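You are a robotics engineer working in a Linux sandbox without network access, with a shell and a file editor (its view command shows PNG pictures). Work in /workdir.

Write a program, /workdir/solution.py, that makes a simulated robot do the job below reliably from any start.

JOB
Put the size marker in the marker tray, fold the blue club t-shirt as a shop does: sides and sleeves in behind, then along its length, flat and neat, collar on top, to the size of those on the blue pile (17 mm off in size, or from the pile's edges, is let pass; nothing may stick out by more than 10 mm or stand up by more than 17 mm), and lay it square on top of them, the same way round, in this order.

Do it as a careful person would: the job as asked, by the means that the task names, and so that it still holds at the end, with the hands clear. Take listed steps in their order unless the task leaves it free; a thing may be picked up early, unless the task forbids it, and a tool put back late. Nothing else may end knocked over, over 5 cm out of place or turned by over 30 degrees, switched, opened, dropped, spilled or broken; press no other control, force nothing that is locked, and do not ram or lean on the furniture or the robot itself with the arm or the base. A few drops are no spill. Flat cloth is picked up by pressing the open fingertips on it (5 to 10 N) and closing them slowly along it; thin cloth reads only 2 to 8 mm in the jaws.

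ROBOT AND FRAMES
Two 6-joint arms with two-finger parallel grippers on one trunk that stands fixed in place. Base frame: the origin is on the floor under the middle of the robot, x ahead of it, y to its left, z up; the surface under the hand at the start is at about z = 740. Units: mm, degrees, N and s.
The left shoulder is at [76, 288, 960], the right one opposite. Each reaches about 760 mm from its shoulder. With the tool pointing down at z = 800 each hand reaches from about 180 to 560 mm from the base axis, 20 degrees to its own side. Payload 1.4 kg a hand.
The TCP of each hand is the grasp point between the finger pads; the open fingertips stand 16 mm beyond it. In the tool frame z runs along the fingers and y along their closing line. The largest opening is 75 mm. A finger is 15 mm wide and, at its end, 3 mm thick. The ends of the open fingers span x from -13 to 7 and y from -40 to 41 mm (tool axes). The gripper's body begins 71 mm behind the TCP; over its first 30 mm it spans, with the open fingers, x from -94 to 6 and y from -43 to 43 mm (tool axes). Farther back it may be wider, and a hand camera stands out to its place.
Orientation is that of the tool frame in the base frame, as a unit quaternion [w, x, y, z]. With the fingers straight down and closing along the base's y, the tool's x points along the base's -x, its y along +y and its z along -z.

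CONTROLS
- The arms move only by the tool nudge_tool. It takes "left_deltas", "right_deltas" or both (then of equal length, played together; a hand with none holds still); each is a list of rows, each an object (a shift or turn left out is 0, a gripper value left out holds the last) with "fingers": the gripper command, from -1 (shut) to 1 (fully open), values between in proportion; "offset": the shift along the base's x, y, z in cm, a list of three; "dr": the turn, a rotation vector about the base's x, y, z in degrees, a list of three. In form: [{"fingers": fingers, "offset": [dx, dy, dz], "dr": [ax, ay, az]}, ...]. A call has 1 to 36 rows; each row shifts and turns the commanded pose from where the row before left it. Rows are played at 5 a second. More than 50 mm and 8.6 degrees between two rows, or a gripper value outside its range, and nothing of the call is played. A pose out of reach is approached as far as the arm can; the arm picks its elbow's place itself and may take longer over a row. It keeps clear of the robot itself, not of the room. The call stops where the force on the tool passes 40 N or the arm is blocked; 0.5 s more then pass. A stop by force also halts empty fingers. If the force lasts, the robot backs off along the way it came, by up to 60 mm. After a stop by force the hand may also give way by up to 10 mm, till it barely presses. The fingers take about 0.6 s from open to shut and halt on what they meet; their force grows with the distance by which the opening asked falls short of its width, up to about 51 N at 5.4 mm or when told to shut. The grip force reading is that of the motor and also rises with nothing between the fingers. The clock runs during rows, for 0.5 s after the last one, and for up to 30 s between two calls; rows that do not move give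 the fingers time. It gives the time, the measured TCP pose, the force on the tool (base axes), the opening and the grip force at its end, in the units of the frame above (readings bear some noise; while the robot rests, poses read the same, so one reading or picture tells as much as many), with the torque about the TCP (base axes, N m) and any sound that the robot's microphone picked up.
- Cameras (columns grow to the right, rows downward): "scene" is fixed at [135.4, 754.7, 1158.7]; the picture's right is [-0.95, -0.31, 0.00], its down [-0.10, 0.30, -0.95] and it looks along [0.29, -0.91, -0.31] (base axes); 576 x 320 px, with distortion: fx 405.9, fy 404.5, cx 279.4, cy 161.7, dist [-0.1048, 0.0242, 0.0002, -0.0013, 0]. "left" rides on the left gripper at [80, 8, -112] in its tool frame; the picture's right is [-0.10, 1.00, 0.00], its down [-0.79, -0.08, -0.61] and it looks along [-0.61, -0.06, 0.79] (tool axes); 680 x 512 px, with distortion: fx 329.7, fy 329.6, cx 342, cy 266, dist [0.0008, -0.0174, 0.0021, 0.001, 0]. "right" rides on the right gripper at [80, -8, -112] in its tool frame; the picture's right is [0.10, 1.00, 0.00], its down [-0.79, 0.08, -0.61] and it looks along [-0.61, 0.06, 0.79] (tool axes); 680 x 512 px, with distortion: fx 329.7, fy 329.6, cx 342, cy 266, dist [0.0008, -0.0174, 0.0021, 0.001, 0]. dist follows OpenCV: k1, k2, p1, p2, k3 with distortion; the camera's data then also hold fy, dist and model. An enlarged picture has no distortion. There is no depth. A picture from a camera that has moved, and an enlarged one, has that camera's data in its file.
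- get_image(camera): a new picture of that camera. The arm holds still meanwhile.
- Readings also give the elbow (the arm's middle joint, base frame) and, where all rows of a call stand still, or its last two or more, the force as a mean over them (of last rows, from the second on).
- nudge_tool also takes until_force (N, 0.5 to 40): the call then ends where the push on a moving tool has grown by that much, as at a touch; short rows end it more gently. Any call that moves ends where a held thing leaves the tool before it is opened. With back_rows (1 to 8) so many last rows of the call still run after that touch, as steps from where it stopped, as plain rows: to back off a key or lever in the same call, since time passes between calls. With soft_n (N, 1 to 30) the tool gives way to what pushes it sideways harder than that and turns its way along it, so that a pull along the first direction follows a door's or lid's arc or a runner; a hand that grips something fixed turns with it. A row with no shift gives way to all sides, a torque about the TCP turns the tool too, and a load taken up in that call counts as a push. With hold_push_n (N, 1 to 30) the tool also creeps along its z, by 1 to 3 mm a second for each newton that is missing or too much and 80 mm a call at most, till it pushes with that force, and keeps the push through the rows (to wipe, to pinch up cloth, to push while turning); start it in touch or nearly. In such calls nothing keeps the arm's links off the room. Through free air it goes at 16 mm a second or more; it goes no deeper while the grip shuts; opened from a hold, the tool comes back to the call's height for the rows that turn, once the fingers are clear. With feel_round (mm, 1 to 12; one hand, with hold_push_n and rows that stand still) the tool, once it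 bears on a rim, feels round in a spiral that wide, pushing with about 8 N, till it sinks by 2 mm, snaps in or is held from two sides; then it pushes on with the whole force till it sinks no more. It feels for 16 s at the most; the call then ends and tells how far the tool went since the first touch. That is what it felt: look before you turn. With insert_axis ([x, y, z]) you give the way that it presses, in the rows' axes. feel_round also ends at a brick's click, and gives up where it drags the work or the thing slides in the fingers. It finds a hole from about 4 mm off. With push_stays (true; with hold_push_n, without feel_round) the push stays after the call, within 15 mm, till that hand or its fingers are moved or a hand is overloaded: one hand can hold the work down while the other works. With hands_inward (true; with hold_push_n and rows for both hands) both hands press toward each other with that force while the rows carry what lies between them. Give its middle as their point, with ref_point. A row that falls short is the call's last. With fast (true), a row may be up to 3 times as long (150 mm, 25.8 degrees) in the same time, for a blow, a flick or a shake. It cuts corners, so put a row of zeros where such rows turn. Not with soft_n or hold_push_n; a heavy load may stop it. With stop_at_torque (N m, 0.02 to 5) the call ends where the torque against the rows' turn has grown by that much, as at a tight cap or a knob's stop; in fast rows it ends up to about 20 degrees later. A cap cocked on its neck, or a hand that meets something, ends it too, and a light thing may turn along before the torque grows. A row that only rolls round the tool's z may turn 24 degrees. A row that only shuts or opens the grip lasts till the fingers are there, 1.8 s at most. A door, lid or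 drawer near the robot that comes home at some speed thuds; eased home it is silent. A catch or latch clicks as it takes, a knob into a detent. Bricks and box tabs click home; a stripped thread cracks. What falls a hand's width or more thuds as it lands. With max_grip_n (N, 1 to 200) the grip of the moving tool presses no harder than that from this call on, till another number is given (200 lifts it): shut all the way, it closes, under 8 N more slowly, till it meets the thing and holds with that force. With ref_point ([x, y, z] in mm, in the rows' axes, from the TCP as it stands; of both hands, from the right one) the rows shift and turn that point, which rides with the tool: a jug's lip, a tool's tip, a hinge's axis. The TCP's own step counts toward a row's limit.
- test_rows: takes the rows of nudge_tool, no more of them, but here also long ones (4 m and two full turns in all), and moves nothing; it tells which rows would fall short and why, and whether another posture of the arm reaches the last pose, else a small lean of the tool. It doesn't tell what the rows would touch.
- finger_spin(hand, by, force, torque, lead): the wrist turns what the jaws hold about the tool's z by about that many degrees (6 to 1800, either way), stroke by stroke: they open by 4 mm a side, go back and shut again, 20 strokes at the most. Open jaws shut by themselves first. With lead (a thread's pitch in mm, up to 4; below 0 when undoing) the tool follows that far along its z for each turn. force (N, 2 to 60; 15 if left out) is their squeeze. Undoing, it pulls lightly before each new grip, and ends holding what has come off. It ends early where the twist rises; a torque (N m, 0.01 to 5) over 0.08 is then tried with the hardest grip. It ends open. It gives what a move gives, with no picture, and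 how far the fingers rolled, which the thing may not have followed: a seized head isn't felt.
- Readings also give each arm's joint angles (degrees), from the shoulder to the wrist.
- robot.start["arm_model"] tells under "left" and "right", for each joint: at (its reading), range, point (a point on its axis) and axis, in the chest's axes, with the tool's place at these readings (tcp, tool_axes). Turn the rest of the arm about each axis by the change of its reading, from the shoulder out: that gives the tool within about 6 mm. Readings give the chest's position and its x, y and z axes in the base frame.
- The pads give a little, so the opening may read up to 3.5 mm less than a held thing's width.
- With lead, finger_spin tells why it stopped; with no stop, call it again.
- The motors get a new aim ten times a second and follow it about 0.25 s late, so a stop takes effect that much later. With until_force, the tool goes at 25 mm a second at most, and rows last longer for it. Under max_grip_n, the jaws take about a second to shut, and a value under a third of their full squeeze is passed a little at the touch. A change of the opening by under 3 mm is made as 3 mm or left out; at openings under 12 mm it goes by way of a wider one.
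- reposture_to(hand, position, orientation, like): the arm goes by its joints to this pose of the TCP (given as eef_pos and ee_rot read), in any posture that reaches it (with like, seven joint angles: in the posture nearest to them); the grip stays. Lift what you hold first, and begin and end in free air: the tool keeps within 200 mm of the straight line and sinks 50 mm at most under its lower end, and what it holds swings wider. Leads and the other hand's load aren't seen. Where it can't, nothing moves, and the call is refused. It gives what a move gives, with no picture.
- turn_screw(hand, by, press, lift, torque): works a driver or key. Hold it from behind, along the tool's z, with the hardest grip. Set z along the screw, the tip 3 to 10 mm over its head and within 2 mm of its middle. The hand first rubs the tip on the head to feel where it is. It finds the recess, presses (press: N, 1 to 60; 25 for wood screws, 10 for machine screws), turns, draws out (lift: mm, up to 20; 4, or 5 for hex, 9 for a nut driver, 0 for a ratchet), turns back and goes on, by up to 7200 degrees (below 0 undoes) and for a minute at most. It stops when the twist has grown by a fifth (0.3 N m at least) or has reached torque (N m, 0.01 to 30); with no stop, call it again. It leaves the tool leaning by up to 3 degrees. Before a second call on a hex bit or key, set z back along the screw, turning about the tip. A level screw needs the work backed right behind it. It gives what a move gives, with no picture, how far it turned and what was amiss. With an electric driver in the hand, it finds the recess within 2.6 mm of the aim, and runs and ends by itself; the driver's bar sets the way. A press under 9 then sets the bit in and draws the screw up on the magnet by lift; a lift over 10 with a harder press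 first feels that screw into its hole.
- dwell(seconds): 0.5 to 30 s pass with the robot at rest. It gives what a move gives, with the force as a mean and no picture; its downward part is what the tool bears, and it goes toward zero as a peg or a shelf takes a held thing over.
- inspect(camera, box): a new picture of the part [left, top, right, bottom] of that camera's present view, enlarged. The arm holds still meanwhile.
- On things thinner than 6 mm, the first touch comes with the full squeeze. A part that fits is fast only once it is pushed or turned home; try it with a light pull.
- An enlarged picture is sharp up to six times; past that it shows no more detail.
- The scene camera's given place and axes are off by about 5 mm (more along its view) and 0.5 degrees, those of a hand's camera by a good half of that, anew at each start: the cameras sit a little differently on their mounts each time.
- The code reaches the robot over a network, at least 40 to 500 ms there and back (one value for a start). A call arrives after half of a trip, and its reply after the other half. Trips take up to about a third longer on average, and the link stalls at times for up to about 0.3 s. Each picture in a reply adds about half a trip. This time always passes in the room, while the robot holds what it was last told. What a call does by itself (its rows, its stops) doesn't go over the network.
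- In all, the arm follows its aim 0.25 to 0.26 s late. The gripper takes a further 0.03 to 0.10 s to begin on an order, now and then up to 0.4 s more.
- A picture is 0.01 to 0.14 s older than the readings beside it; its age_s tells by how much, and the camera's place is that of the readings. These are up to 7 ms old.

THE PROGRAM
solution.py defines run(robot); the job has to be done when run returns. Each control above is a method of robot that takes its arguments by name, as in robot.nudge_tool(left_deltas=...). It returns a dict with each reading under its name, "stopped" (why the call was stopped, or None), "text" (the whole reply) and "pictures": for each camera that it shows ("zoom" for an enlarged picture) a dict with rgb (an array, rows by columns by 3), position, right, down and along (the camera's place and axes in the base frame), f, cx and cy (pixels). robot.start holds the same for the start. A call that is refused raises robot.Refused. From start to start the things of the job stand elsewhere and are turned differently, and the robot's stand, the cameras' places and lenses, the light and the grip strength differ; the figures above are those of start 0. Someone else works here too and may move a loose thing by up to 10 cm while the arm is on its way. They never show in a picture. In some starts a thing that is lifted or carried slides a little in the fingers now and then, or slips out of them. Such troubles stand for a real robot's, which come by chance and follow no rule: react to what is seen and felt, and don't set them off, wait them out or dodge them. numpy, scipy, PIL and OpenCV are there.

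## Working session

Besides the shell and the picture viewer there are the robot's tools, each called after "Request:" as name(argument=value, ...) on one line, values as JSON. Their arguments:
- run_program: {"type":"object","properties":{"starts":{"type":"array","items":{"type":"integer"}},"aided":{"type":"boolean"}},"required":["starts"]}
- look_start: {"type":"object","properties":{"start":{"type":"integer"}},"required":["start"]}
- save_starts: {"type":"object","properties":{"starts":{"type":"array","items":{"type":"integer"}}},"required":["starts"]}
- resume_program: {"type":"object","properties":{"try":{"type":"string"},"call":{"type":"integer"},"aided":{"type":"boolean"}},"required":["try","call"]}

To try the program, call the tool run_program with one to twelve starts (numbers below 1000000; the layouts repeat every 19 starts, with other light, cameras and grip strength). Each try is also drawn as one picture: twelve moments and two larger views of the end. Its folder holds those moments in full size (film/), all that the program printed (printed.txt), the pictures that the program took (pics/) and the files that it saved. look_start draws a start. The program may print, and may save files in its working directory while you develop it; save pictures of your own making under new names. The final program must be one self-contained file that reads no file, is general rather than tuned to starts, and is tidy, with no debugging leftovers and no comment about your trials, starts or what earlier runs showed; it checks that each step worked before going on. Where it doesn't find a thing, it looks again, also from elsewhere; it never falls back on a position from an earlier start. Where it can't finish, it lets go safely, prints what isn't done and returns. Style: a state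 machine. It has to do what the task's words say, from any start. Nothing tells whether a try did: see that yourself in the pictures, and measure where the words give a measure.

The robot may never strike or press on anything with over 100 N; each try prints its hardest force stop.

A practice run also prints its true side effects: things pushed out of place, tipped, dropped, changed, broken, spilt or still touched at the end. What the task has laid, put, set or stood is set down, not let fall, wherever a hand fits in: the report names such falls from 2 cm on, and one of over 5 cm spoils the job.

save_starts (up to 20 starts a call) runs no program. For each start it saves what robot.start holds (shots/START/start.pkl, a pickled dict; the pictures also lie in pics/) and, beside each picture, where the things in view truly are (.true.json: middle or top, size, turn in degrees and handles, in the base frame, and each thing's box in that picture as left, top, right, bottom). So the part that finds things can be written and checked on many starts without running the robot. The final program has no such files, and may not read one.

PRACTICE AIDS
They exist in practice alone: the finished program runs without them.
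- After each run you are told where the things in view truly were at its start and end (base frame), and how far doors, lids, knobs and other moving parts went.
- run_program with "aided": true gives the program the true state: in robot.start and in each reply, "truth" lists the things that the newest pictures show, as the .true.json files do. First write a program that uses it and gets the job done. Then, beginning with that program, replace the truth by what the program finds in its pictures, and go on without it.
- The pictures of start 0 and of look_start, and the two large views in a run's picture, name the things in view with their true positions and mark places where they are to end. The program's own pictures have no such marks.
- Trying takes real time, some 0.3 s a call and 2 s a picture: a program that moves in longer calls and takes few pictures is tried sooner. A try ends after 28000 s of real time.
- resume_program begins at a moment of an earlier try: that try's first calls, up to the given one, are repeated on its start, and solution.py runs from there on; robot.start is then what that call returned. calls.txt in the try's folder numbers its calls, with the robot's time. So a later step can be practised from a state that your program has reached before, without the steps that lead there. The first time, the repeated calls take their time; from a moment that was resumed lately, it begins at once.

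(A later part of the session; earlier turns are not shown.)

```bash
cd /workdir && cat m1_base.py
```

```text
"""Puts the size marker in its tray, folds the club t-shirt as a shop does and lays it on the pile.

The flat shirt first serves as a measure by which both arms and their cameras are calibrated. Each side of it is
then pinched up along its fold line and laid down again, so that side and sleeve come to lie behind. The strip is
pinched across its middle and lifted till it hangs doubled, and is laid on the pile with the collar on top.
"""
from collections import Counter, namedtuple

import cv2
import numpy as np
from scipy import optimize
from scipy.ndimage import map_coordinates
from scipy.spatial import cKDTree
from scipy.spatial.transform import Rotation

UP = np.array([0.0, 0.0, 1.0])
HANDS = ("left", "right")
SIDE = {"left": 1, "right": -1}
OPEN = 75.0

# Heights of the table, of flat cloth, of folded edges and of the pile.
TABLE_Z, CLOTH_Z, FOLDED_Z, PILE_Z = 740.0, 743.0, 749.0, 802.0

# Things as seen from above, in (away from the robot, to the left) from their middles.
Shape = namedtuple("Shape", "outline disc")  # disc: how far along the printed disc lies


def mirrored(*half):
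    return np.array(half + tuple((along, -across) for along, across in half[-2:0:-1]), float)


FLAT = Shape(mirrored((-226, 0), (-226, 166.5), (38, 166.6), (22.6, 203.7), (113.4, 260.9), (124.5, 252.9),
                      (157.2, 197.3), (181, 153.1), (203.4, 96.9), (214.9, 68.2), (227.3, 54.2), (216.1, 36.1),
                      (210.9, 0)), 83.8)
FOLDED = Shape(mirrored((-112, 0), (-110, 62), (-101, 82), (-80, 86), (0, 89.5), (60, 91), (84, 89.5), (92, 80),
                        (100, 58), (108, 48), (99, 28), (95, 0)), -28.0)
LABEL = mirrored((-18, 0), (-18, 29), (18, 29), (18, 0))
TRAY = mirrored((-46, 0), (-46, 60), (46, 60), (46, 0))
DISC_RADIUS, MARKER_HEIGHT, MARKER_WIDTH, TRAY_FLOOR_Z = 42.3, 20.0, 38.0, 744.0


class Trouble(Exception):
    """A step that could not be done."""


# ---------------------------------------------------------------- geometry

Pose = namedtuple("Pose", "tip axes")  # the point between the fingertips, and the tool's axes as columns
TIP = np.array([-2.0, 0.0, 16.0])      # that point in the tool frame


def cross(a, b):
    return np.array([a[1] * b[2] - a[2] * b[1], a[2] * b[0] - a[0] * b[2], a[0] * b[1] - a[1] * b[0]])


def turn(degrees):
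    return cv2.Rodrigues(np.radians(np.asarray(degrees, float)))[0]


def turn_between(first, second):
    return np.degrees(Rotation.from_matrix(second @ first.T).as_rotvec())


def toward(degrees):
    return np.array([np.cos(np.radians(degrees)), np.sin(np.radians(degrees)), 0.0])


def bearing(vector):
    return np.degrees(np.arctan2(vector[1], vector[0]))


def wrapped(degrees):
    return (degrees + 180) % 360 - 180


def tool_axes(facing, lean=0.0, heading=0.0):
    """Fingers down and closing across `facing`, then leant so that they point out toward `heading`."""
    return turn(lean * toward(heading - 90)) @ turn(facing * UP) @ np.diag([-1.0, 1.0, -1.0])


def lifted(pose, height):
    return Pose(pose.tip + height * UP, pose.axes)


def blend(first, second, share):
    return Pose(first.tip + share * (second.tip - first.tip),
                turn(share * turn_between(first.axes, second.axes)) @ first.axes)


class Frame(namedtuple("Frame", "x y yaw")):
    """A place and a heading on the table."""

    def at(self, along, across, z=CLOTH_Z):
        return np.array([self.x, self.y, z]) + along * toward(self.yaw) + across * toward(self.yaw + 90)

    def moved(self, along, across=0.0, yaw=0.0):
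        return Frame(*self.at(along, across)[:2], self.yaw + yaw)

    def local(self, points):
        return (np.asarray(points)[..., :2] - [self.x, self.y]) @ turn(self.yaw * UP)[:2, :2]

    def world(self, points):
        return np.asarray(points) @ turn(self.yaw * UP)[:2, :2].T + [self.x, self.y]


# ---------------------------------------------------------------- the arms

class Arm:
    """Kinematics of one arm, with a model of how its true pose differs from its readings."""

    UPPER, FORE, WRIST, HAND, OFFSET, ELBOW_BEND = 264.0, 252.24, 74.0, 166.3, 44.0, 13.76
    LIMITS = np.array([(-110, 110), (-88, 118), (5, 146), (-88, 88), (2, 178), (-118, 118)])
    SAG, PLAY = np.array([0.04, -0.02, 0.37, 0.65]), np.array([0.0, 0.0, 0.12, 0.15])
    PIVOT = np.array([400.0, 0.0, 800.0])
    # Errors: six joint zeros, shift and turn of the mount, shift and turn of the hand camera.
    USUAL = np.array([0, 0, 0, 0, 0, 0, 4, 0, 4, 0, -1.1, 0, 0, 0, 0, 0, 0, 0.0])
    SPREAD = np.array([0.4, 0.7, 1, 4, 2.5, 3, 12, 5, 5, 0.35, 0.5, 0.35, 2.8, 2, 4, 0.3, 0.3, 0.2])
    # Balls that cover the gripper and its camera: x, y, z in the tool frame, radius.
    BALLS = np.array([(80, 0, -112, 23), (40, 0, -125, 12), (-8, 28, -82, 20), (-8, -28, -82, 20),
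                      (-80, 28, -86, 18), (-80, -28, -86, 18), (-44, 28, -86, 18), (-44, -28, -86, 18),
                      (-80, 0, -86, 18), (-45, 0, -50, 22), (-18, 0, -25, 18), (-3, 0, 6, 10)], float)

    def __init__(self, base):
        self.base = np.array(base, float)
        self.errors = self.USUAL.copy()

    def chain(self, joints):
        """Shoulder, elbow, both wrist points, the arm plane's normal, the wrist's yaw axis and the tool's pose."""
        swing, shoulder, elbow, pitch, yaw, roll = np.radians(joints)
        out = np.array([np.cos(swing), np.sin(swing), 0.0])
        normal = cross(UP, out)
        upper, fore, link = (np.sin(a) * out + np.cos(a) * UP for a in (
            shoulder, shoulder + np.pi - elbow - np.radians(self.ELBOW_BEND), shoulder + np.pi - elbow + pitch))
        points = self.base + np.cumsum([20 * out, self.UPPER * upper, self.FORE * fore, self.WRIST * link], axis=0)
        pivot = cross(normal, link)
        z = np.sin(yaw) * link - np.cos(yaw) * normal
        x = np.cos(roll) * pivot + np.sin(roll) * cross(z, pivot)
        axes = np.array([x, cross(z, x), z]).T
        return points, normal, pivot, Pose(points[3] + self.HAND * z + self.OFFSET * x + axes @ TIP, axes)

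    def joints(self, pose):
        """Joint angles for a pose as read, and the degrees to spare at the tightest joint."""
        x, _, z = pose.axes.T
        wrist = pose.tip - pose.axes @ TIP - self.HAND * z - self.OFFSET * x - self.base
        swing = np.arctan2(wrist[1], wrist[0])
        out = np.array([np.cos(swing), np.sin(swing), 0.0])
        normal = cross(UP, out)
        dip = np.arctan2(-z[2], z @ out)
        link = np.cos(dip) * out - np.sin(dip) * UP
        radius, height = (wrist - self.WRIST * link) @ out - 20, wrist[2] - self.WRIST * link[2]
        wanted = np.hypot(radius, height)
        span = np.clip(wanted, 30, self.UPPER + self.FORE - 0.01)
        elbow = np.degrees(np.arccos((self.UPPER ** 2 + self.FORE ** 2 - span ** 2) / (2 * self.UPPER * self.FORE)))
        shoulder = np.degrees(np.arctan2(radius, height)
                              - np.arccos((self.UPPER ** 2 + span ** 2 - self.FORE ** 2) / (2 * self.UPPER * span)))
        elbow -= self.ELBOW_BEND
        pivot = cross(normal, link)
        joints = np.array([np.degrees(swing), shoulder, elbow, np.degrees(dip) - shoulder + elbow - 90,
                           90 + np.degrees(np.arcsin(np.clip(z @ normal, -1, 1))),
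                           np.degrees(np.arctan2(cross(pivot, x) @ z, pivot @ x))])
        return joints, self.spare(joints) - abs(wanted - span)

    def spare(self, joints):
        return np.minimum(joints - self.LIMITS[:, 0], self.LIMITS[:, 1] - joints).min()

    def droop(self, joints):
        """Degrees by which the joints give under the arm's own weight."""
        points, normal, pivot, pose = self.chain(joints)
        centres = np.vstack([(points[:3] + points[1:]) / 2, points[3] + 50 * pose.axes[:, 2]])
        weights = np.array([1.4, 1.0, 0.47, 1.2]) * 9.81e-3
        torques = np.array([cross(weights[i:] @ (centres[i:] - points[i]), -UP) @ axis
                            for i, axis in enumerate((normal, -normal, normal, -pivot))])
        return np.r_[0, self.SAG * torques + self.PLAY * np.tanh(torques / 0.1), 0]

    def placed(self, bent_joints, errors):
        pose, mount = self.chain(bent_joints + errors[:6])[3], turn(errors[9:12])
        return Pose(mount @ (pose.tip - self.PIVOT) + self.PIVOT + errors[6:9], mount @ pose.axes)

    def true_pose(self, reading):
        joints = self.joints(reading)[0]
        return self.placed(joints + self.droop(joints), self.errors)

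    def solve(self, pose):
        """Joint readings at which the tool truly has this pose, and the degrees to spare."""
        back = turn(-self.errors[9:12])
        joints, spare = self.joints(Pose(back @ (pose.tip - self.PIVOT - self.errors[6:9]) + self.PIVOT,
                                         back @ pose.axes))
        joints = joints - self.errors[:6] - self.droop(joints)
        return joints, min(spare, self.spare(joints))

    def reading_for(self, pose):
        return self.chain(self.solve(pose)[0])[3]

    def wound_up(self, pose):
        """The pose with each wrist joint a little farther on."""
        joints = self.solve(pose)[0] + [0, 0, 0, 6, 6, 6]
        return self.placed(joints + self.droop(joints), self.errors)

    def balls(self, pose):
        """Balls (x, y, z, radius) that cover the whole arm."""
        joints = self.joints(pose)[0]
        (shoulder, elbow, knuckle, wrist), _, pivot, _ = self.chain(joints)
        slope = np.radians(joints[1] - joints[2] + 90)
        crank = elbow + 60 * (np.sin(slope) * toward(joints[0]) + np.cos(slope) * UP)
        links = [(shoulder, elbow, 42, 7), (elbow, crank, 50, 2), (crank, knuckle, 38, 7), (knuckle, wrist, 48, 2),
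                 (wrist + 45 * pivot, wrist + 70 * pivot, 42, 2), (wrist, wrist + 70 * pose.axes[:, 2], 34, 3)]
        hand = np.c_[pose.tip + (self.BALLS[:, :3] - TIP) @ pose.axes.T, self.BALLS[:, 3]]
        return np.vstack([np.c_[np.linspace(a, b, n), np.full(n, radius)] for a, b, radius, n in links] + [hand])

    def reaching(self, tip, facing, least=0.0, heading=None, spare=6.0):
        """The most upright pose with the fingertips at `tip` that the arm can take."""
        heading = bearing(tip - self.base) if heading is None else heading
        poses = (Pose(np.array(tip, float), tool_axes(facing, lean, heading)) for lean in np.arange(least, 91, 2.0))
        best = (-np.inf, None)
        for pose in poses:
            margin = self.solve(pose)[1]
            if margin >= spare:
                return pose
            best = max(best, (margin, pose), key=lambda item: item[0])
        return best[1]
```

```bash
cd /workdir && cat m2_vision.py
```

```text
# ---------------------------------------------------------------- pictures

WOOD = -0.23  # the blueness of the table, to which each picture's colour cast is brought


class View:
    """A picture with the true pose of its camera."""

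    def __init__(self, picture, hidden=()):
        self.centre = np.array(picture["position"], float)
        self.axes = Rotation.from_matrix(np.c_[picture["right"], picture["down"], picture["along"]]).as_matrix()
        self.lens = np.array([[picture["f"], 0, picture["cx"]], [0, picture.get("fy", picture["f"]), picture["cy"]],
                              [0, 0, 1]], float)
        self.distortion = np.array(picture.get("dist", np.zeros(5)), float)
        self.rgb = np.asarray(picture["rgb"])
        self.red, _, blue = cv2.split(cv2.GaussianBlur(self.rgb.astype(np.float32), (0, 0), 0.8))
        self.blueness = (blue - self.red) / (blue + self.red + 12)
        wood = self.blueness[(np.abs(self.blueness - WOOD) < 0.11) & (self.red > 0.6 * np.percentile(self.red, 98))]
        if len(wood) > 3000:
            self.blueness += WOOD - np.median(wood)
        self.clear = np.ones(self.red.shape, np.uint8)
        for points in hidden:
            cv2.fillConvexPoly(self.clear, cv2.convexHull(self.project(points, np.inf).astype(np.int32)), 0)
        self.clear = cv2.erode(self.clear, np.ones((17, 17), np.uint8))

    def project(self, points, widest=2.2):
        x, y, z = np.moveaxis((np.asarray(points, float) - self.centre) @ self.axes, -1, 0)
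        x, y = x / np.maximum(z, 1), y / np.maximum(z, 1)
        square = np.minimum(x * x + y * y, 2.2)
        outside = (z <= 1) | (x * x + y * y > widest)
        k1, k2, p1, p2, k3 = self.distortion
        radial = 1 + square * (k1 + square * (k2 + square * k3))
        x, y = (x * radial + 2 * p1 * x * y + p2 * (square + 2 * x * x),
                y * radial + 2 * p2 * x * y + p1 * (square + 2 * y * y))
        pixels = np.stack([x, y], -1) * np.diag(self.lens)[:2] + self.lens[:2, 2]
        pixels[outside] = -1e4
        return pixels

    def rays(self, pixels):
        flat = cv2.undistortPoints(np.asarray(pixels, float).reshape(-1, 1, 2), self.lens, self.distortion)[:, 0]
        return np.c_[flat, np.ones(len(flat))]

    def on_plane(self, pixels, z):
        return hit_plane(self.centre, self.rays(pixels) @ self.axes.T, z)

    def sample(self, kind, points):
        """What `kind` makes of the picture, at a grid of points in the room; 0 where they aren't seen."""
        pixels = self.project(points).astype(np.float32)
        return cv2.remap(np.float32(kind(self)) * self.clear, pixels[..., 0], pixels[..., 1], cv2.INTER_LINEAR)

    # Kinds of surface: 1 where the picture shows one, -1 where it shows what lies round it, else 0.

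    def cloth(self):
        return 1.0 * (self.blueness > 0.16) - (self.blueness < WOOD + 0.07)

    def table(self):
        return 1.0 * (self.blueness < WOOD + 0.05) - ((self.blueness > WOOD + 0.07) & (self.blueness < 0.16))

    def tray(self):
        return 1.0 * (np.abs(self.blueness - 0.08) < 0.11) - (self.blueness < WOOD + 0.07)

    def label(self):
        white = (np.abs(self.blueness + 0.05) < 0.09) & (self.red > 0.75 * cv2.dilate(self.red, np.ones((15, 15))))
        white &= self.red > 0.3 * np.percentile(self.red, 98)
        return 2.0 * white - 1

    def cloth_edges(self):
        """Pixels where blue cloth borders on wood or yellow print, the directions out of the cloth, and which are print."""
        mask = cv2.morphologyEx((self.blueness > 0.1).astype(np.uint8), cv2.MORPH_OPEN, np.ones((3, 3)))
        contours = [c[:, 0].astype(float) for c in cv2.findContours(mask, cv2.RETR_LIST, cv2.CHAIN_APPROX_NONE)[0]
                    if len(c) >= 60]
        if not contours:
            return np.zeros((0, 2)), np.zeros((0, 2)), np.zeros(0, bool)
        pixels = np.vstack([c[::2] for c in contours])
        normals = np.vstack([(np.roll(c, -3, 0) - np.roll(c, 3, 0))[::2, ::-1] * [-1, 1] for c in contours])
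        normals /= np.linalg.norm(normals, axis=1)[:, None] + 1e-9
        across = (pixels[:, None] + np.arange(-5, 5.1, 0.5)[:, None] * normals[:, None])[..., ::-1].transpose(2, 0, 1)
        blueness, red = (map_coordinates(image, across, order=1, mode="nearest") for image in (self.blueness, self.red))
        good = ((blueness[:, 0] > 0.18) & (blueness[:, -1] < -0.14) & (red[:, -1] > 1.4 * red[:, 0])
                & (map_coordinates(self.clear, across, order=0).min(axis=1) > 0))
        outside = np.clip((red - red[:, :1]) / (red[:, -1:] - red[:, :1] + 1e-6), 0, 1).sum(axis=1)
        pixels = pixels + (5.25 - 0.5 * outside)[:, None] * normals
        return pixels[good], normals[good], blueness[good, -1] < WOOD - 0.13

    def edges(self, z, print_z):
        """The cloth's edges as points on the table's plan, with their outward normals."""
        pixels, normals, printed = self.cloth_edges()
        if not len(pixels):
            return pixels, normals
        heights = np.where(printed, print_z, z)
        points = self.on_plane(pixels, heights)[:, :2]
        normals = (self.on_plane(pixels + normals[:, ::-1] * [1, -1], heights)[:, :2] - points)[:, ::-1] * [1, -1]
        return points, normals / (np.linalg.norm(normals, axis=1)[:, None] + 1e-9)


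def hit_plane(centre, directions, z):
    return centre + directions * ((z - centre[2]) / np.minimum(directions[:, 2], -1e-3))[:, None]


def plan(views, kind, frame, along, across, z):
    """What the views show of a kind of surface on a level grid: rows run along the frame, columns across it."""
    flat = frame.world(np.stack(np.meshgrid(along, across, indexing="ij"), -1))
    grid = np.dstack([flat, np.full(flat.shape[:2], z)])
    return np.clip(sum(view.sample(kind, grid) for view in views), -1, 1)


def gripper_hulls(opening):
    """Convex parts of the gripper that its own camera sees, in the tool frame."""
    half = opening / 2
    finger = np.array([(4, half, 16), (4, half + 3, 16), (-8, half, 16), (10, half + 24, -66), (10, half, -66),
                       (8, half + 16, -45), (-40, half, -10), (-90, half, -66), (-20, half + 24, -75)])
    body = np.array([(x, y, z) for x in (14, -60) for y in (-46, 46) for z in (-66, -90)], float)
    return [finger, finger * [1, -1, 1], body]


# ---------------------------------------------------------------- finding things

def match(views, kind, outline, rim, z, around, reach, cell, yaws):
    """The place within reach at which an outline best covers a kind of surface and its rim doesn't, with a score."""
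    half = int((np.linalg.norm(outline, axis=1).max() + rim) / cell) + 1
    steps = cell * np.arange(-half - int(reach / cell), half + int(reach / cell) + 1)
    seen = plan(views, kind, Frame(*around[:2], 0), steps, steps, z)
    best = (-np.inf, None)
    for yaw in yaws:
        shape = np.zeros((2 * half + 1,) * 2, np.uint8)
        corners = Frame(0, 0, yaw).world(outline)[:, ::-1] / cell + half
        cv2.fillPoly(shape, [np.round(16 * corners).astype(int)], 1, shift=4)
        ring = cv2.dilate(shape, cv2.getStructuringElement(cv2.MORPH_ELLIPSE, (2 * int(rim / cell) + 1,) * 2)) - shape
        score = cv2.matchTemplate(seen, np.float32(shape / shape.sum() - ring / ring.sum()) / 2, cv2.TM_CCORR)
        row, column = np.unravel_index(score.argmax(), score.shape)
        if score[row, column] > best[0]:
            best = (score[row, column], Frame(around[0] + steps[half + row], around[1] + steps[half + column], yaw))
    return best[1], best[0]


def match_shirt(views):
    return match(views, View.cloth, FLAT.outline, 40, CLOTH_Z, (450, 0), 440, 8, range(-180, 180, 5))


Table = namedtuple("Table", "near far right left")


def find_table(views, middle):
    """The table's edges round a point on it."""
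    def extent(steps, profile):
        total, centre = np.cumsum(profile), len(steps) // 2
        return steps[total[:centre].argmin()], steps[centre + total[centre:].argmax()]

    steps, band = np.arange(-900, 900, 2.0), np.arange(-120, 120, 6.0)
    frame = Frame(*middle[:2], 0)
    return Table(*extent(frame.x + steps, plan(views, View.table, frame, steps, band, TABLE_Z).mean(axis=1) - 0.02),
                 *extent(frame.y + steps, plan(views, View.table, frame, band + 120, steps, TABLE_Z).mean(axis=0) - 0.02))


def found(place, score, least):
    return place if score > least else None


def find_tray(view, around):
    place, _ = match([view], View.tray, TRAY, 15, 750, around, 250, 4, range(-90, 90, 6))
    return found(*match([view], View.tray, TRAY, 12, 750, place, 8, 1, place.yaw + np.arange(-6, 7, 1.5)), 0.7)


def find_marker(view, around, base_z):
    z = base_z + MARKER_HEIGHT
    place, _ = match([view], View.label, LABEL, 8, z, around, 220, 2, range(-90, 90, 8))
    return found(*match([view], View.label, LABEL, 5, z, place, 5, 0.7, place.yaw + np.arange(-8, 9, 2.0)), 0.42)


def find_pile(view, around):
    place, score = match([view], View.cloth, FOLDED.outline, 20, PILE_Z - 6, around, 200, 4, range(-45, 46, 3))
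    points, normals = view.edges(PILE_Z - 6, PILE_Z)
    on_top = place.local(points)[:, 0] > -85  # nearer than that, the shirts below show too
    if score < 0.52 or on_top.sum() < 100:
        return None
    pile, misses = fit_edges((points[on_top], normals[on_top]), FOLDED, Shirt(place, []))
    return found(pile.frame, (misses < 4).sum() / ((misses < 25).sum() + 20), 0.6)


Shirt = namedtuple("Shirt", "frame folds")  # each fold: the bearing of its outward normal, its distance from the middle


def visible_edges(shape, folds=()):
    """Points on the edges that a shirt shows from above, their outward normals, and the fold they lie on or -1."""
    corners = [(corner, -1) for corner in shape.outline]
    for index, (angle, distance) in enumerate(folds):
        kept = []
        for (start, owner), (end, _) in zip(corners, corners[1:] + corners[:1]):
            before, after = start @ toward(angle)[:2] - distance, end @ toward(angle)[:2] - distance
            if before <= 0:
                kept.append((start, owner))
            if (before <= 0) != (after <= 0):
                kept.append((start + before / (before - after) * (end - start), index if before <= 0 else owner))
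        corners = kept
    ring = np.array([toward(angle)[:2] for angle in range(0, 360, 2)])
    points, normals, owners = [[shape.disc, 0] + DISC_RADIUS * ring], [-ring], [np.full(len(ring), -1)]
    for (start, owner), (end, _) in zip(corners, corners[1:] + corners[:1]):
        length = np.linalg.norm(end - start) + 1e-9
        shares = np.arange(0.75, length, 1.5) / length
        points.append(start + shares[:, None] * (end - start))
        normals.append(np.tile((end - start)[::-1] * [-1, 1] / length, (len(shares), 1)))
        owners.append(np.full(len(shares), owner))
    return np.vstack(points), np.vstack(normals), np.concatenate(owners)


def fit_edges(edges, shape, shirt, doubt=(100, 100, 30), fold_doubt=(10, 40)):
    """Moves a shirt and its folds onto the edges seen; also gives each edge point's distance from the result."""
    points, normals = edges
    frame, folds = shirt.frame, np.array(shirt.folds, float).reshape(-1, 2)
    prior = 12 / np.r_[doubt, np.tile(fold_doubt, len(folds))]
    moved = np.zeros(len(prior))
    for reach in (30, 20, 14, 10, 7, 5, 4, 3, 3):
        model, outward, owners = visible_edges(shape, folds)
        local = frame.local(points)
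        tree = cKDTree(np.c_[model, 20 * outward])
        distance, nearest = tree.query(np.c_[local, 20 * normals @ turn(frame.yaw * UP)[:2, :2]])
        normal, offset = outward[nearest], local - model[nearest]
        weight = (distance < 4 * reach + 10) / (1 + (offset ** 2).sum(1) / reach ** 2)
        slopes = np.c_[normal, np.radians(local[:, 0] * normal[:, 1] - local[:, 1] * normal[:, 0])]
        for index in range(len(folds)):
            slopes = np.c_[slopes, (owners[nearest] == index)[:, None] * np.c_[slopes[:, 2], np.ones(len(local))]]
        step = np.linalg.lstsq(np.vstack([slopes * weight[:, None], np.diag(prior)]),
                               np.r_[(offset * normal).sum(1) * weight, -prior * moved], rcond=None)[0]
        moved += step
        frame, folds = frame.moved(*step[:3]), folds + step[3:].reshape(-1, 2)
    return Shirt(frame, folds), np.linalg.norm(offset, axis=1)


def shirt_edges(view, shirt):
    """The edges in a view, at the heights that they and the print have after so many folds."""
    return view.edges(*[(CLOTH_Z, CLOTH_Z), (746, 750), (FOLDED_Z, 758)][len(shirt.folds)])


def between_folds(shirt, along):
    """The middle of a shirt with both sides folded in, so far along it, and half its width there."""
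    left, right = ((distance - along * np.cos(np.radians(angle))) / np.sin(np.radians(angle))
                   for angle, distance in shirt.folds)
    return shirt.frame.moved(along, (left + right) / 2, shirt.folds[:, 0].mean()), (left - right) / 2


# ---------------------------------------------------------------- the flat shirt as a measure

EDGE_POINTS, EDGE_NORMALS, _ = visible_edges(FLAT)
EDGE_TREE = cKDTree(EDGE_POINTS)

Fix = namedtuple("Fix", "centre axes weights share")


def fix_camera(view, shirt):
    """The camera's pose in the shirt's frame, from the outline, with weights that tell how well each part is known."""
    pixels, normals, _ = view.cloth_edges()
    if len(pixels) < 150:
        return None
    rays = [view.rays(pixels + step) for step in ((0, 0), (1, 0), (0, 1), normals)]
    start_centre, start_axes = np.r_[shirt.local(view.centre), view.centre[2]], turn(-shirt.yaw * UP) @ view.axes

    def cast(change, directions):
        return hit_plane(start_centre + change[:3], directions @ (turn(change[3:] / 5) @ start_axes).T, CLOTH_Z)[:, :2]

    change = np.zeros(6)
    for reach in (40, 30, 20, 14, 10, 7, 5, 4, 3, 2, 1.5, 1, 1):
        points, beside, below, outward = (cast(change, directions) for directions in rays)
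        distance, nearest = EDGE_TREE.query(points)
        normal = EDGE_NORMALS[nearest]
        per_pixel = np.hypot(((beside - points) * normal).sum(1), ((below - points) * normal).sum(1)) + 1e-6
        miss = ((points - EDGE_POINTS[nearest]) * normal).sum(1) / per_pixel
        far = np.maximum(np.abs(miss), (distance - 2) / per_pixel / 2)
        weight = (distance < 120) * (np.abs(((outward - points) * normal).sum(1)) > 0.7 * per_pixel)
        weight = weight / (1 + (far / reach) ** 2) ** 2
        slopes = np.stack([((cast(change + step, rays[0]) - points) * normal).sum(1) / per_pixel / 0.1
                           for step in 0.1 * np.eye(6)], 1)
        information = slopes.T @ (slopes * weight[:, None])
        damping = np.eye(6) * 3 * (reach / 22) ** 2
        change -= np.linalg.solve(information + damping, slopes.T @ (weight * miss) + damping @ change)
    if (far < 1.5).sum() < 150:
        return None
    doubt = 6 * np.linalg.inv(information + 1e-6 * np.eye(6)) + 0.25 * np.eye(6)
    return Fix(start_centre + change[:3], turn(change[3:] / 5) @ start_axes,
               np.linalg.cholesky(np.linalg.inv(doubt)).T, (far < 1.5).mean())


def least_squares(residuals, start, rounds=6, step=0.01):
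    """Gauss-Newton on residuals(x), which gives robustly weighted groups and a plain prior."""
    x = np.array(start, float)
    for done in range(rounds):
        groups, prior = residuals(x)
        size = np.sqrt((groups ** 2).mean(axis=1))
        weight = 1 / np.sqrt(1 + (size / (2 * max(np.median(size), 1))) ** 4)[:, None] if done else 1.0
        now = np.r_[(groups * weight).ravel(), prior]
        slopes = np.stack([(np.r_[(g * weight).ravel(), p] - now) / step
                           for g, p in (residuals(x + d) for d in step * np.eye(len(x)))], 1)
        x -= np.linalg.lstsq(slopes, now, rcond=None)[0]
    return x, np.sqrt((residuals(x)[0] ** 2).mean(axis=1))


def sight(view, shirt):
    """The camera fixed on the flat shirt's outline, or None."""
    fix = fix_camera(view, shirt)
    if fix is None or fix.share < 0.7:
        other = fix_camera(view, match_shirt([view])[0])
        if other is not None and (fix is None or other.share > fix.share):
            fix = other
    return fix if fix is not None and fix.share > 0.55 else None
```

```bash
cd /workdir && grep -n "^class\|^def" core.py && sed -n '/^def gap_between/,$p' core.py | head -260
```

```text
23:class Trouble(Exception):
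33:def cross(a, b):
37:def turn(degrees):
41:def turn_between(first, second):
45:def toward(degrees):
49:def bearing(vector):
53:def wrapped(degrees):
57:def tool_axes(facing, lean=0.0, heading=0.0):
62:def blend(first, second, share):
67:class Frame(namedtuple("Frame", "x y yaw")):
85:class Arm:
195:def gap_between(first, second):
200:def gap_to_stand(balls):
208:class View:
274:def edges_on(view, z):
285:def hit_plane(centre, directions, z):
289:def grid_on(frame, along, across, z):
295:def gripper_hulls(opening):
309:def visible_edges(folds=()):
336:def match_shirt(views, cell=8.0):
357:def fix_camera(view, shirt):
390:def least_squares(residuals, start, rounds=6, step=0.01):
406:class Rig:
504:def finger_command(opening):
def gap_between(first, second):
    distances = np.linalg.norm(first[:, None, :3] - second[None, :, :3], axis=2)
    return (distances - first[:, None, 3] - second[None, :, 3]).min()


def gap_to_stand(balls):
    """Clearance from the shelf that carries the arms."""
    outside = np.maximum(np.c_[balls[7:, 0] - 170, np.abs(balls[7:, 1]) - 440, balls[7:, 2] - 850], 0)
    return (np.linalg.norm(outside, axis=1) - balls[7:, 3]).min()


# ---------------------------------------------------------------- pictures

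class View:
    """A picture with the true pose of its camera."""

    def __init__(self, picture, hidden=None):
        self.rgb = np.asarray(picture["rgb"])
        self.centre = np.array(picture["position"], float)
        self.axes = Rotation.from_matrix(np.c_[picture["right"], picture["down"], picture["along"]]).as_matrix()
        self.lens = np.array([[picture["f"], 0, picture["cx"]], [0, picture.get("fy", picture["f"]), picture["cy"]],
                              [0, 0, 1]], float)
        self.distortion = np.array(picture.get("dist", np.zeros(5)), float)
        smooth = cv2.GaussianBlur(self.rgb.astype(np.float32), (0, 0), 0.8)
        self.red = smooth[..., 0]
        self.blueness = (smooth[..., 2] - self.red) / (smooth[..., 2] + self.red + 12)
        self.clear = np.ones(self.red.shape, np.uint8)
        for points in hidden or []:
            cv2.fillConvexPoly(self.clear, cv2.convexHull(self.project(points, np.inf).astype(np.int32)), 0)
        self.clear = cv2.erode(self.clear, np.ones((17, 17), np.uint8))

    def project(self, points, widest=2.2):
        x, y, z = np.moveaxis((np.asarray(points, float) - self.centre) @ self.axes, -1, 0)
        x, y = x / np.maximum(z, 1), y / np.maximum(z, 1)
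        square = np.minimum(x * x + y * y, 2.2)
        outside = (z <= 1) | (x * x + y * y > widest)
        k1, k2, p1, p2, k3 = self.distortion
        radial = 1 + square * (k1 + square * (k2 + square * k3))
        x, y = (x * radial + 2 * p1 * x * y + p2 * (square + 2 * x * x),
                y * radial + 2 * p2 * x * y + p1 * (square + 2 * y * y))
        pixels = np.stack([x, y], -1) * np.diag(self.lens)[:2] + self.lens[:2, 2]
        pixels[outside] = -1e4
        return pixels

    def rays(self, pixels):
        flat = cv2.undistortPoints(np.asarray(pixels, float).reshape(-1, 1, 2), self.lens, self.distortion)[:, 0]
        return np.c_[flat, np.ones(len(flat))]

    def on_plane(self, pixels, z):
        return hit_plane(self.centre, self.rays(pixels) @ self.axes.T, z)

    def sample(self, image, points):
        """The values of an image at a grid of points in the room; 0 outside the picture."""
        pixels = self.project(points).astype(np.float32)
        return cv2.remap(image, pixels[..., 0], pixels[..., 1], cv2.INTER_LINEAR)

    def cloth_or_table(self, points):
        """1 where a point shows blue cloth, -1 where it shows wood, 0 where it shows neither."""
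        kind = (self.blueness > 0.16).astype(np.float32) - (self.blueness < -0.16)
        return self.sample(kind * self.clear, points)

    def cloth_edges(self):
        """Pixels where blue cloth borders on wood or yellow print, and the directions out of the cloth there."""
        mask = cv2.morphologyEx((self.blueness > 0.1).astype(np.uint8), cv2.MORPH_OPEN, np.ones((3, 3)))
        contours = [c[:, 0].astype(float) for c in cv2.findContours(mask, cv2.RETR_LIST, cv2.CHAIN_APPROX_NONE)[0]
                    if len(c) >= 60]
        if not contours:
            return np.zeros((0, 2)), np.zeros((0, 2))
        pixels = np.vstack([c[::2] for c in contours])
        normals = np.vstack([(np.roll(c, -3, 0) - np.roll(c, 3, 0))[::2, ::-1] * [-1, 1] for c in contours])
        normals /= np.linalg.norm(normals, axis=1)[:, None] + 1e-9
        across = (pixels[:, None] + np.arange(-5, 5.1, 0.5)[:, None] * normals[:, None])[..., ::-1].transpose(2, 0, 1)
        blueness, red = (map_coordinates(image, across, order=1, mode="nearest") for image in (self.blueness, self.red))
        good = ((blueness[:, 0] > 0.18) & (blueness[:, -1] < -0.14) & (red[:, -1] > 1.4 * red[:, 0])
                & (map_coordinates(self.clear, across, order=0).min(axis=1) > 0))
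        outside = np.clip((red - red[:, :1]) / (red[:, -1:] - red[:, :1] + 1e-6), 0, 1).sum(axis=1)
        return (pixels + (5.25 - 0.5 * outside)[:, None] * normals)[good], normals[good]


def edges_on(view, z):
    """The cloth's edges in a view as points at height z, with their outward normals."""
    pixels, normals = view.cloth_edges()
    if not len(pixels):
        return np.zeros((0, 2)), np.zeros((0, 2))
    points = view.on_plane(pixels, z)[:, :2]
    along = view.on_plane(pixels + normals[:, ::-1] * [1, -1], z)[:, :2] - points
    normals = along[:, ::-1] * [1, -1]
    return points, normals / (np.linalg.norm(normals, axis=1)[:, None] + 1e-9)


def hit_plane(centre, directions, z):
    return centre + directions * ((z - centre[2]) / np.minimum(directions[:, 2], -1e-3))[:, None]


def grid_on(frame, along, across, z):
    """Points of a level grid: rows run along the frame, columns across it."""
    flat = frame.world(np.stack(np.meshgrid(along, across, indexing="ij"), -1))
    return np.dstack([flat, np.full(flat.shape[:2], z)])


def gripper_hulls(opening):
    """Convex parts of the gripper that its own camera sees, in the tool frame."""
    half = opening / 2
    finger = np.array([(4, half, 16), (4, half + 3, 16), (-8, half, 16), (10, half + 24, -66), (10, half, -66),
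                       (8, half + 16, -45), (-40, half, -10), (-90, half, -66), (-20, half + 24, -75)])
    body = np.array([(x, y, z) for x in (14, -60) for y in (-46, 46) for z in (-66, -90)], float)
    return [finger, finger * [1, -1, 1], body]


# ---------------------------------------------------------------- the flat shirt as a measure

Shirt = namedtuple("Shirt", "frame folds")  # each fold: the bearing of its outward normal, its distance from the middle


def visible_edges(folds=()):
    """Points on the edges that the shirt shows from above, their outward normals, and the fold they lie on or -1."""
    corners = [(corner, -1) for corner in OUTLINE]
    for index, (angle, distance) in enumerate(folds):
        kept = []
        for (start, owner), (end, _) in zip(corners, corners[1:] + corners[:1]):
            before, after = start @ toward(angle)[:2] - distance, end @ toward(angle)[:2] - distance
            if before <= 0:
                kept.append((start, owner))
            if (before <= 0) != (after <= 0):
                kept.append((start + before / (before - after) * (end - start), index if before <= 0 else owner))
        corners = kept
    ring = np.array([toward(angle)[:2] for angle in range(0, 360, 2)])
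    points, normals, owners = [[DISC_ALONG, 0] + DISC_RADIUS * ring], [-ring], [np.full(len(ring), -1)]
    for (start, owner), (end, _) in zip(corners, corners[1:] + corners[:1]):
        length = np.linalg.norm(end - start) + 1e-9
        shares = np.arange(0.75, length, 1.5) / length
        points.append(start + shares[:, None] * (end - start))
        normals.append(np.tile((end - start)[::-1] * [-1, 1] / length, (len(shares), 1)))
        owners.append(np.full(len(shares), owner))
    return np.vstack(points), np.vstack(normals), np.concatenate(owners)


EDGE_POINTS, EDGE_NORMALS, _ = visible_edges()
EDGE_TREE = cKDTree(EDGE_POINTS)


def match_shirt(views, cell=8.0):
    """Where the flat shirt best explains the blue and the wood in these views, and how much of it does."""
    xs, ys = np.arange(0, 1100, cell), np.arange(-800, 800, cell)
    grid = grid_on(Frame(0, 0, 0), xs, ys, CLOTH_Z)
    seen = np.clip(sum(view.cloth_or_table(grid) for view in views), -1, 1)
    half = int(340 / cell)
    best = (-np.inf, None)
    for yaw in range(-180, 180, 5):
        shape = np.zeros((2 * half + 1,) * 2, np.uint8)
        cv2.fillPoly(shape, [np.round(Frame(0, 0, yaw).world(OUTLINE)[:, ::-1] / cell + half).astype(int)], 1)
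        kernel = 2.0 * shape - cv2.dilate(shape, cv2.getStructuringElement(cv2.MORPH_ELLIPSE, (11, 11)))
        score = cv2.filter2D(seen, -1, kernel / np.abs(kernel).sum(), borderType=cv2.BORDER_CONSTANT)
        row, column = np.unravel_index(score.argmax(), score.shape)
        if score[row, column] > best[0]:
            best = (score[row, column], Frame(xs[row], ys[column], yaw))
    return best[1], best[0]


Fix = namedtuple("Fix", "centre axes weights share")


def fix_camera(view, shirt):
    """The camera's pose in the shirt's frame, from the outline, with weights that tell how well each part is known."""
    pixels, normals = view.cloth_edges()
    if len(pixels) < 150:
        return None
    rays = [view.rays(pixels + step) for step in ((0, 0), (1, 0), (0, 1), normals)]
    start_centre, start_axes = np.r_[shirt.local(view.centre), view.centre[2]], turn(-shirt.yaw * UP) @ view.axes

    def cast(change, directions):
        return hit_plane(start_centre + change[:3], directions @ (turn(change[3:] / 5) @ start_axes).T, CLOTH_Z)[:, :2]

    change = np.zeros(6)
    for reach in (40, 30, 20, 14, 10, 7, 5, 4, 3, 2, 1.5, 1, 1):
        points, beside, below, outward = (cast(change, directions) for directions in rays)
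        distance, nearest = EDGE_TREE.query(points)
        normal = EDGE_NORMALS[nearest]
        per_pixel = np.hypot(((beside - points) * normal).sum(1), ((below - points) * normal).sum(1)) + 1e-6
        miss = ((points - EDGE_POINTS[nearest]) * normal).sum(1) / per_pixel
        far = np.maximum(np.abs(miss), (distance - 2) / per_pixel / 2)
        weight = (distance < 120) * (np.abs(((outward - points) * normal).sum(1)) > 0.7 * per_pixel)
        weight = weight / (1 + (far / reach) ** 2) ** 2
        slopes = np.stack([((cast(change + step, rays[0]) - points) * normal).sum(1) / per_pixel / 0.1
                           for step in 0.1 * np.eye(6)], 1)
        information = slopes.T @ (slopes * weight[:, None])
        damping = np.eye(6) * 3 * (reach / 22) ** 2
        change -= np.linalg.solve(information + damping, slopes.T @ (weight * miss) + damping @ change)
    if (far < 1.5).sum() < 150:
        return None
    doubt = 6 * np.linalg.inv(information + 1e-6 * np.eye(6)) + 0.25 * np.eye(6)
    return Fix(start_centre + change[:3], turn(change[3:] / 5) @ start_axes,
               np.linalg.cholesky(np.linalg.inv(doubt)).T, (far < 1.5).mean())


def least_squares(residuals, start, rounds=6, step=0.01):
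    """Gauss-Newton on residuals(x), which gives robustly weighted groups and a plain prior."""
    x = np.array(start, float)
    for done in range(rounds):
        groups, prior = residuals(x)
        size = np.sqrt((groups ** 2).mean(axis=1))
        weight = 1 / np.sqrt(1 + (size / (2 * max(np.median(size), 1))) ** 4)[:, None] if done else 1.0
        now = np.r_[(groups * weight).ravel(), prior]
        slopes = np.stack([(np.r_[(g * weight).ravel(), p] - now) / step
                           for g, p in (residuals(x + d) for d in step * np.eye(len(x)))], 1)
        x -= np.linalg.lstsq(slopes, now, rcond=None)[0]
    return x, np.sqrt((residuals(x)[0] ** 2).mean(axis=1))


# ---------------------------------------------------------------- the robot

class Rig:
    """Moves the hands to true poses and takes pictures with true camera poses."""

    def __init__(self, robot):
        self.robot, self.state = robot, robot.start
        self.arms = {"left": Arm((60, 300, 960)), "right": Arm((60, -300, 960))}

    def reading(self, hand):
        w, x, y, z = self.state[hand + "_ee_rot"]
        axes = Rotation.from_quat([x, y, z, w]).as_matrix()
        return Pose(np.array(self.state[hand + "_eef_pos"], float) + axes @ TIP, axes)

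    def pose(self, hand):
        return self.arms[hand].true_pose(self.reading(hand))

    def opening(self, hand):
        return self.state[hand + "_gripper_width"]

    def play(self, rows, **options):
        """Plays rows for one or both hands; tells whether they all ran."""
        for first in range(0, len(next(iter(rows.values()))), 36):
            self.state = self.robot.nudge_tool(
                **{hand + "_deltas": rows[hand][first:first + 36] for hand in rows}, **options)
            if self.state["stopped"]:
                return False
        return True

    def rows_along(self, ways, step):
        """Rows that take each hand through its list of true poses, side by side."""
        rows = {hand: [] for hand in ways}
        at = {hand: self.pose(hand) for hand in ways}
        read = {hand: self.reading(hand) for hand in ways}
        for goals in zip(*ways.values()):
            goals = dict(zip(ways, goals))
            count = int(max(max(np.linalg.norm(goals[hand].tip - at[hand].tip) / step,
                                np.linalg.norm(turn_between(at[hand].axes, goals[hand].axes)) / 7)
                            for hand in ways)) + 1
            for hand in ways:
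                for share in np.arange(1, count + 1) / count:
                    then = self.arms[hand].reading_for(blend(at[hand], goals[hand], share))
                    shift = (then.tip - then.axes @ TIP) - (read[hand].tip - read[hand].axes @ TIP)
                    twist = turn_between(read[hand].axes, then.axes)
                    cut = min(1.0, 49 / (np.linalg.norm(shift) + 1e-9), 8.5 / (np.linalg.norm(twist) + 1e-9))
                    rows[hand].append({"offset": list(cut * shift / 10), "dr": list(cut * twist)})
                    read[hand] = blend(read[hand], then, cut)
            at = goals
        return rows

    def move(self, ways, step=40.0, openings=None, **options):
```

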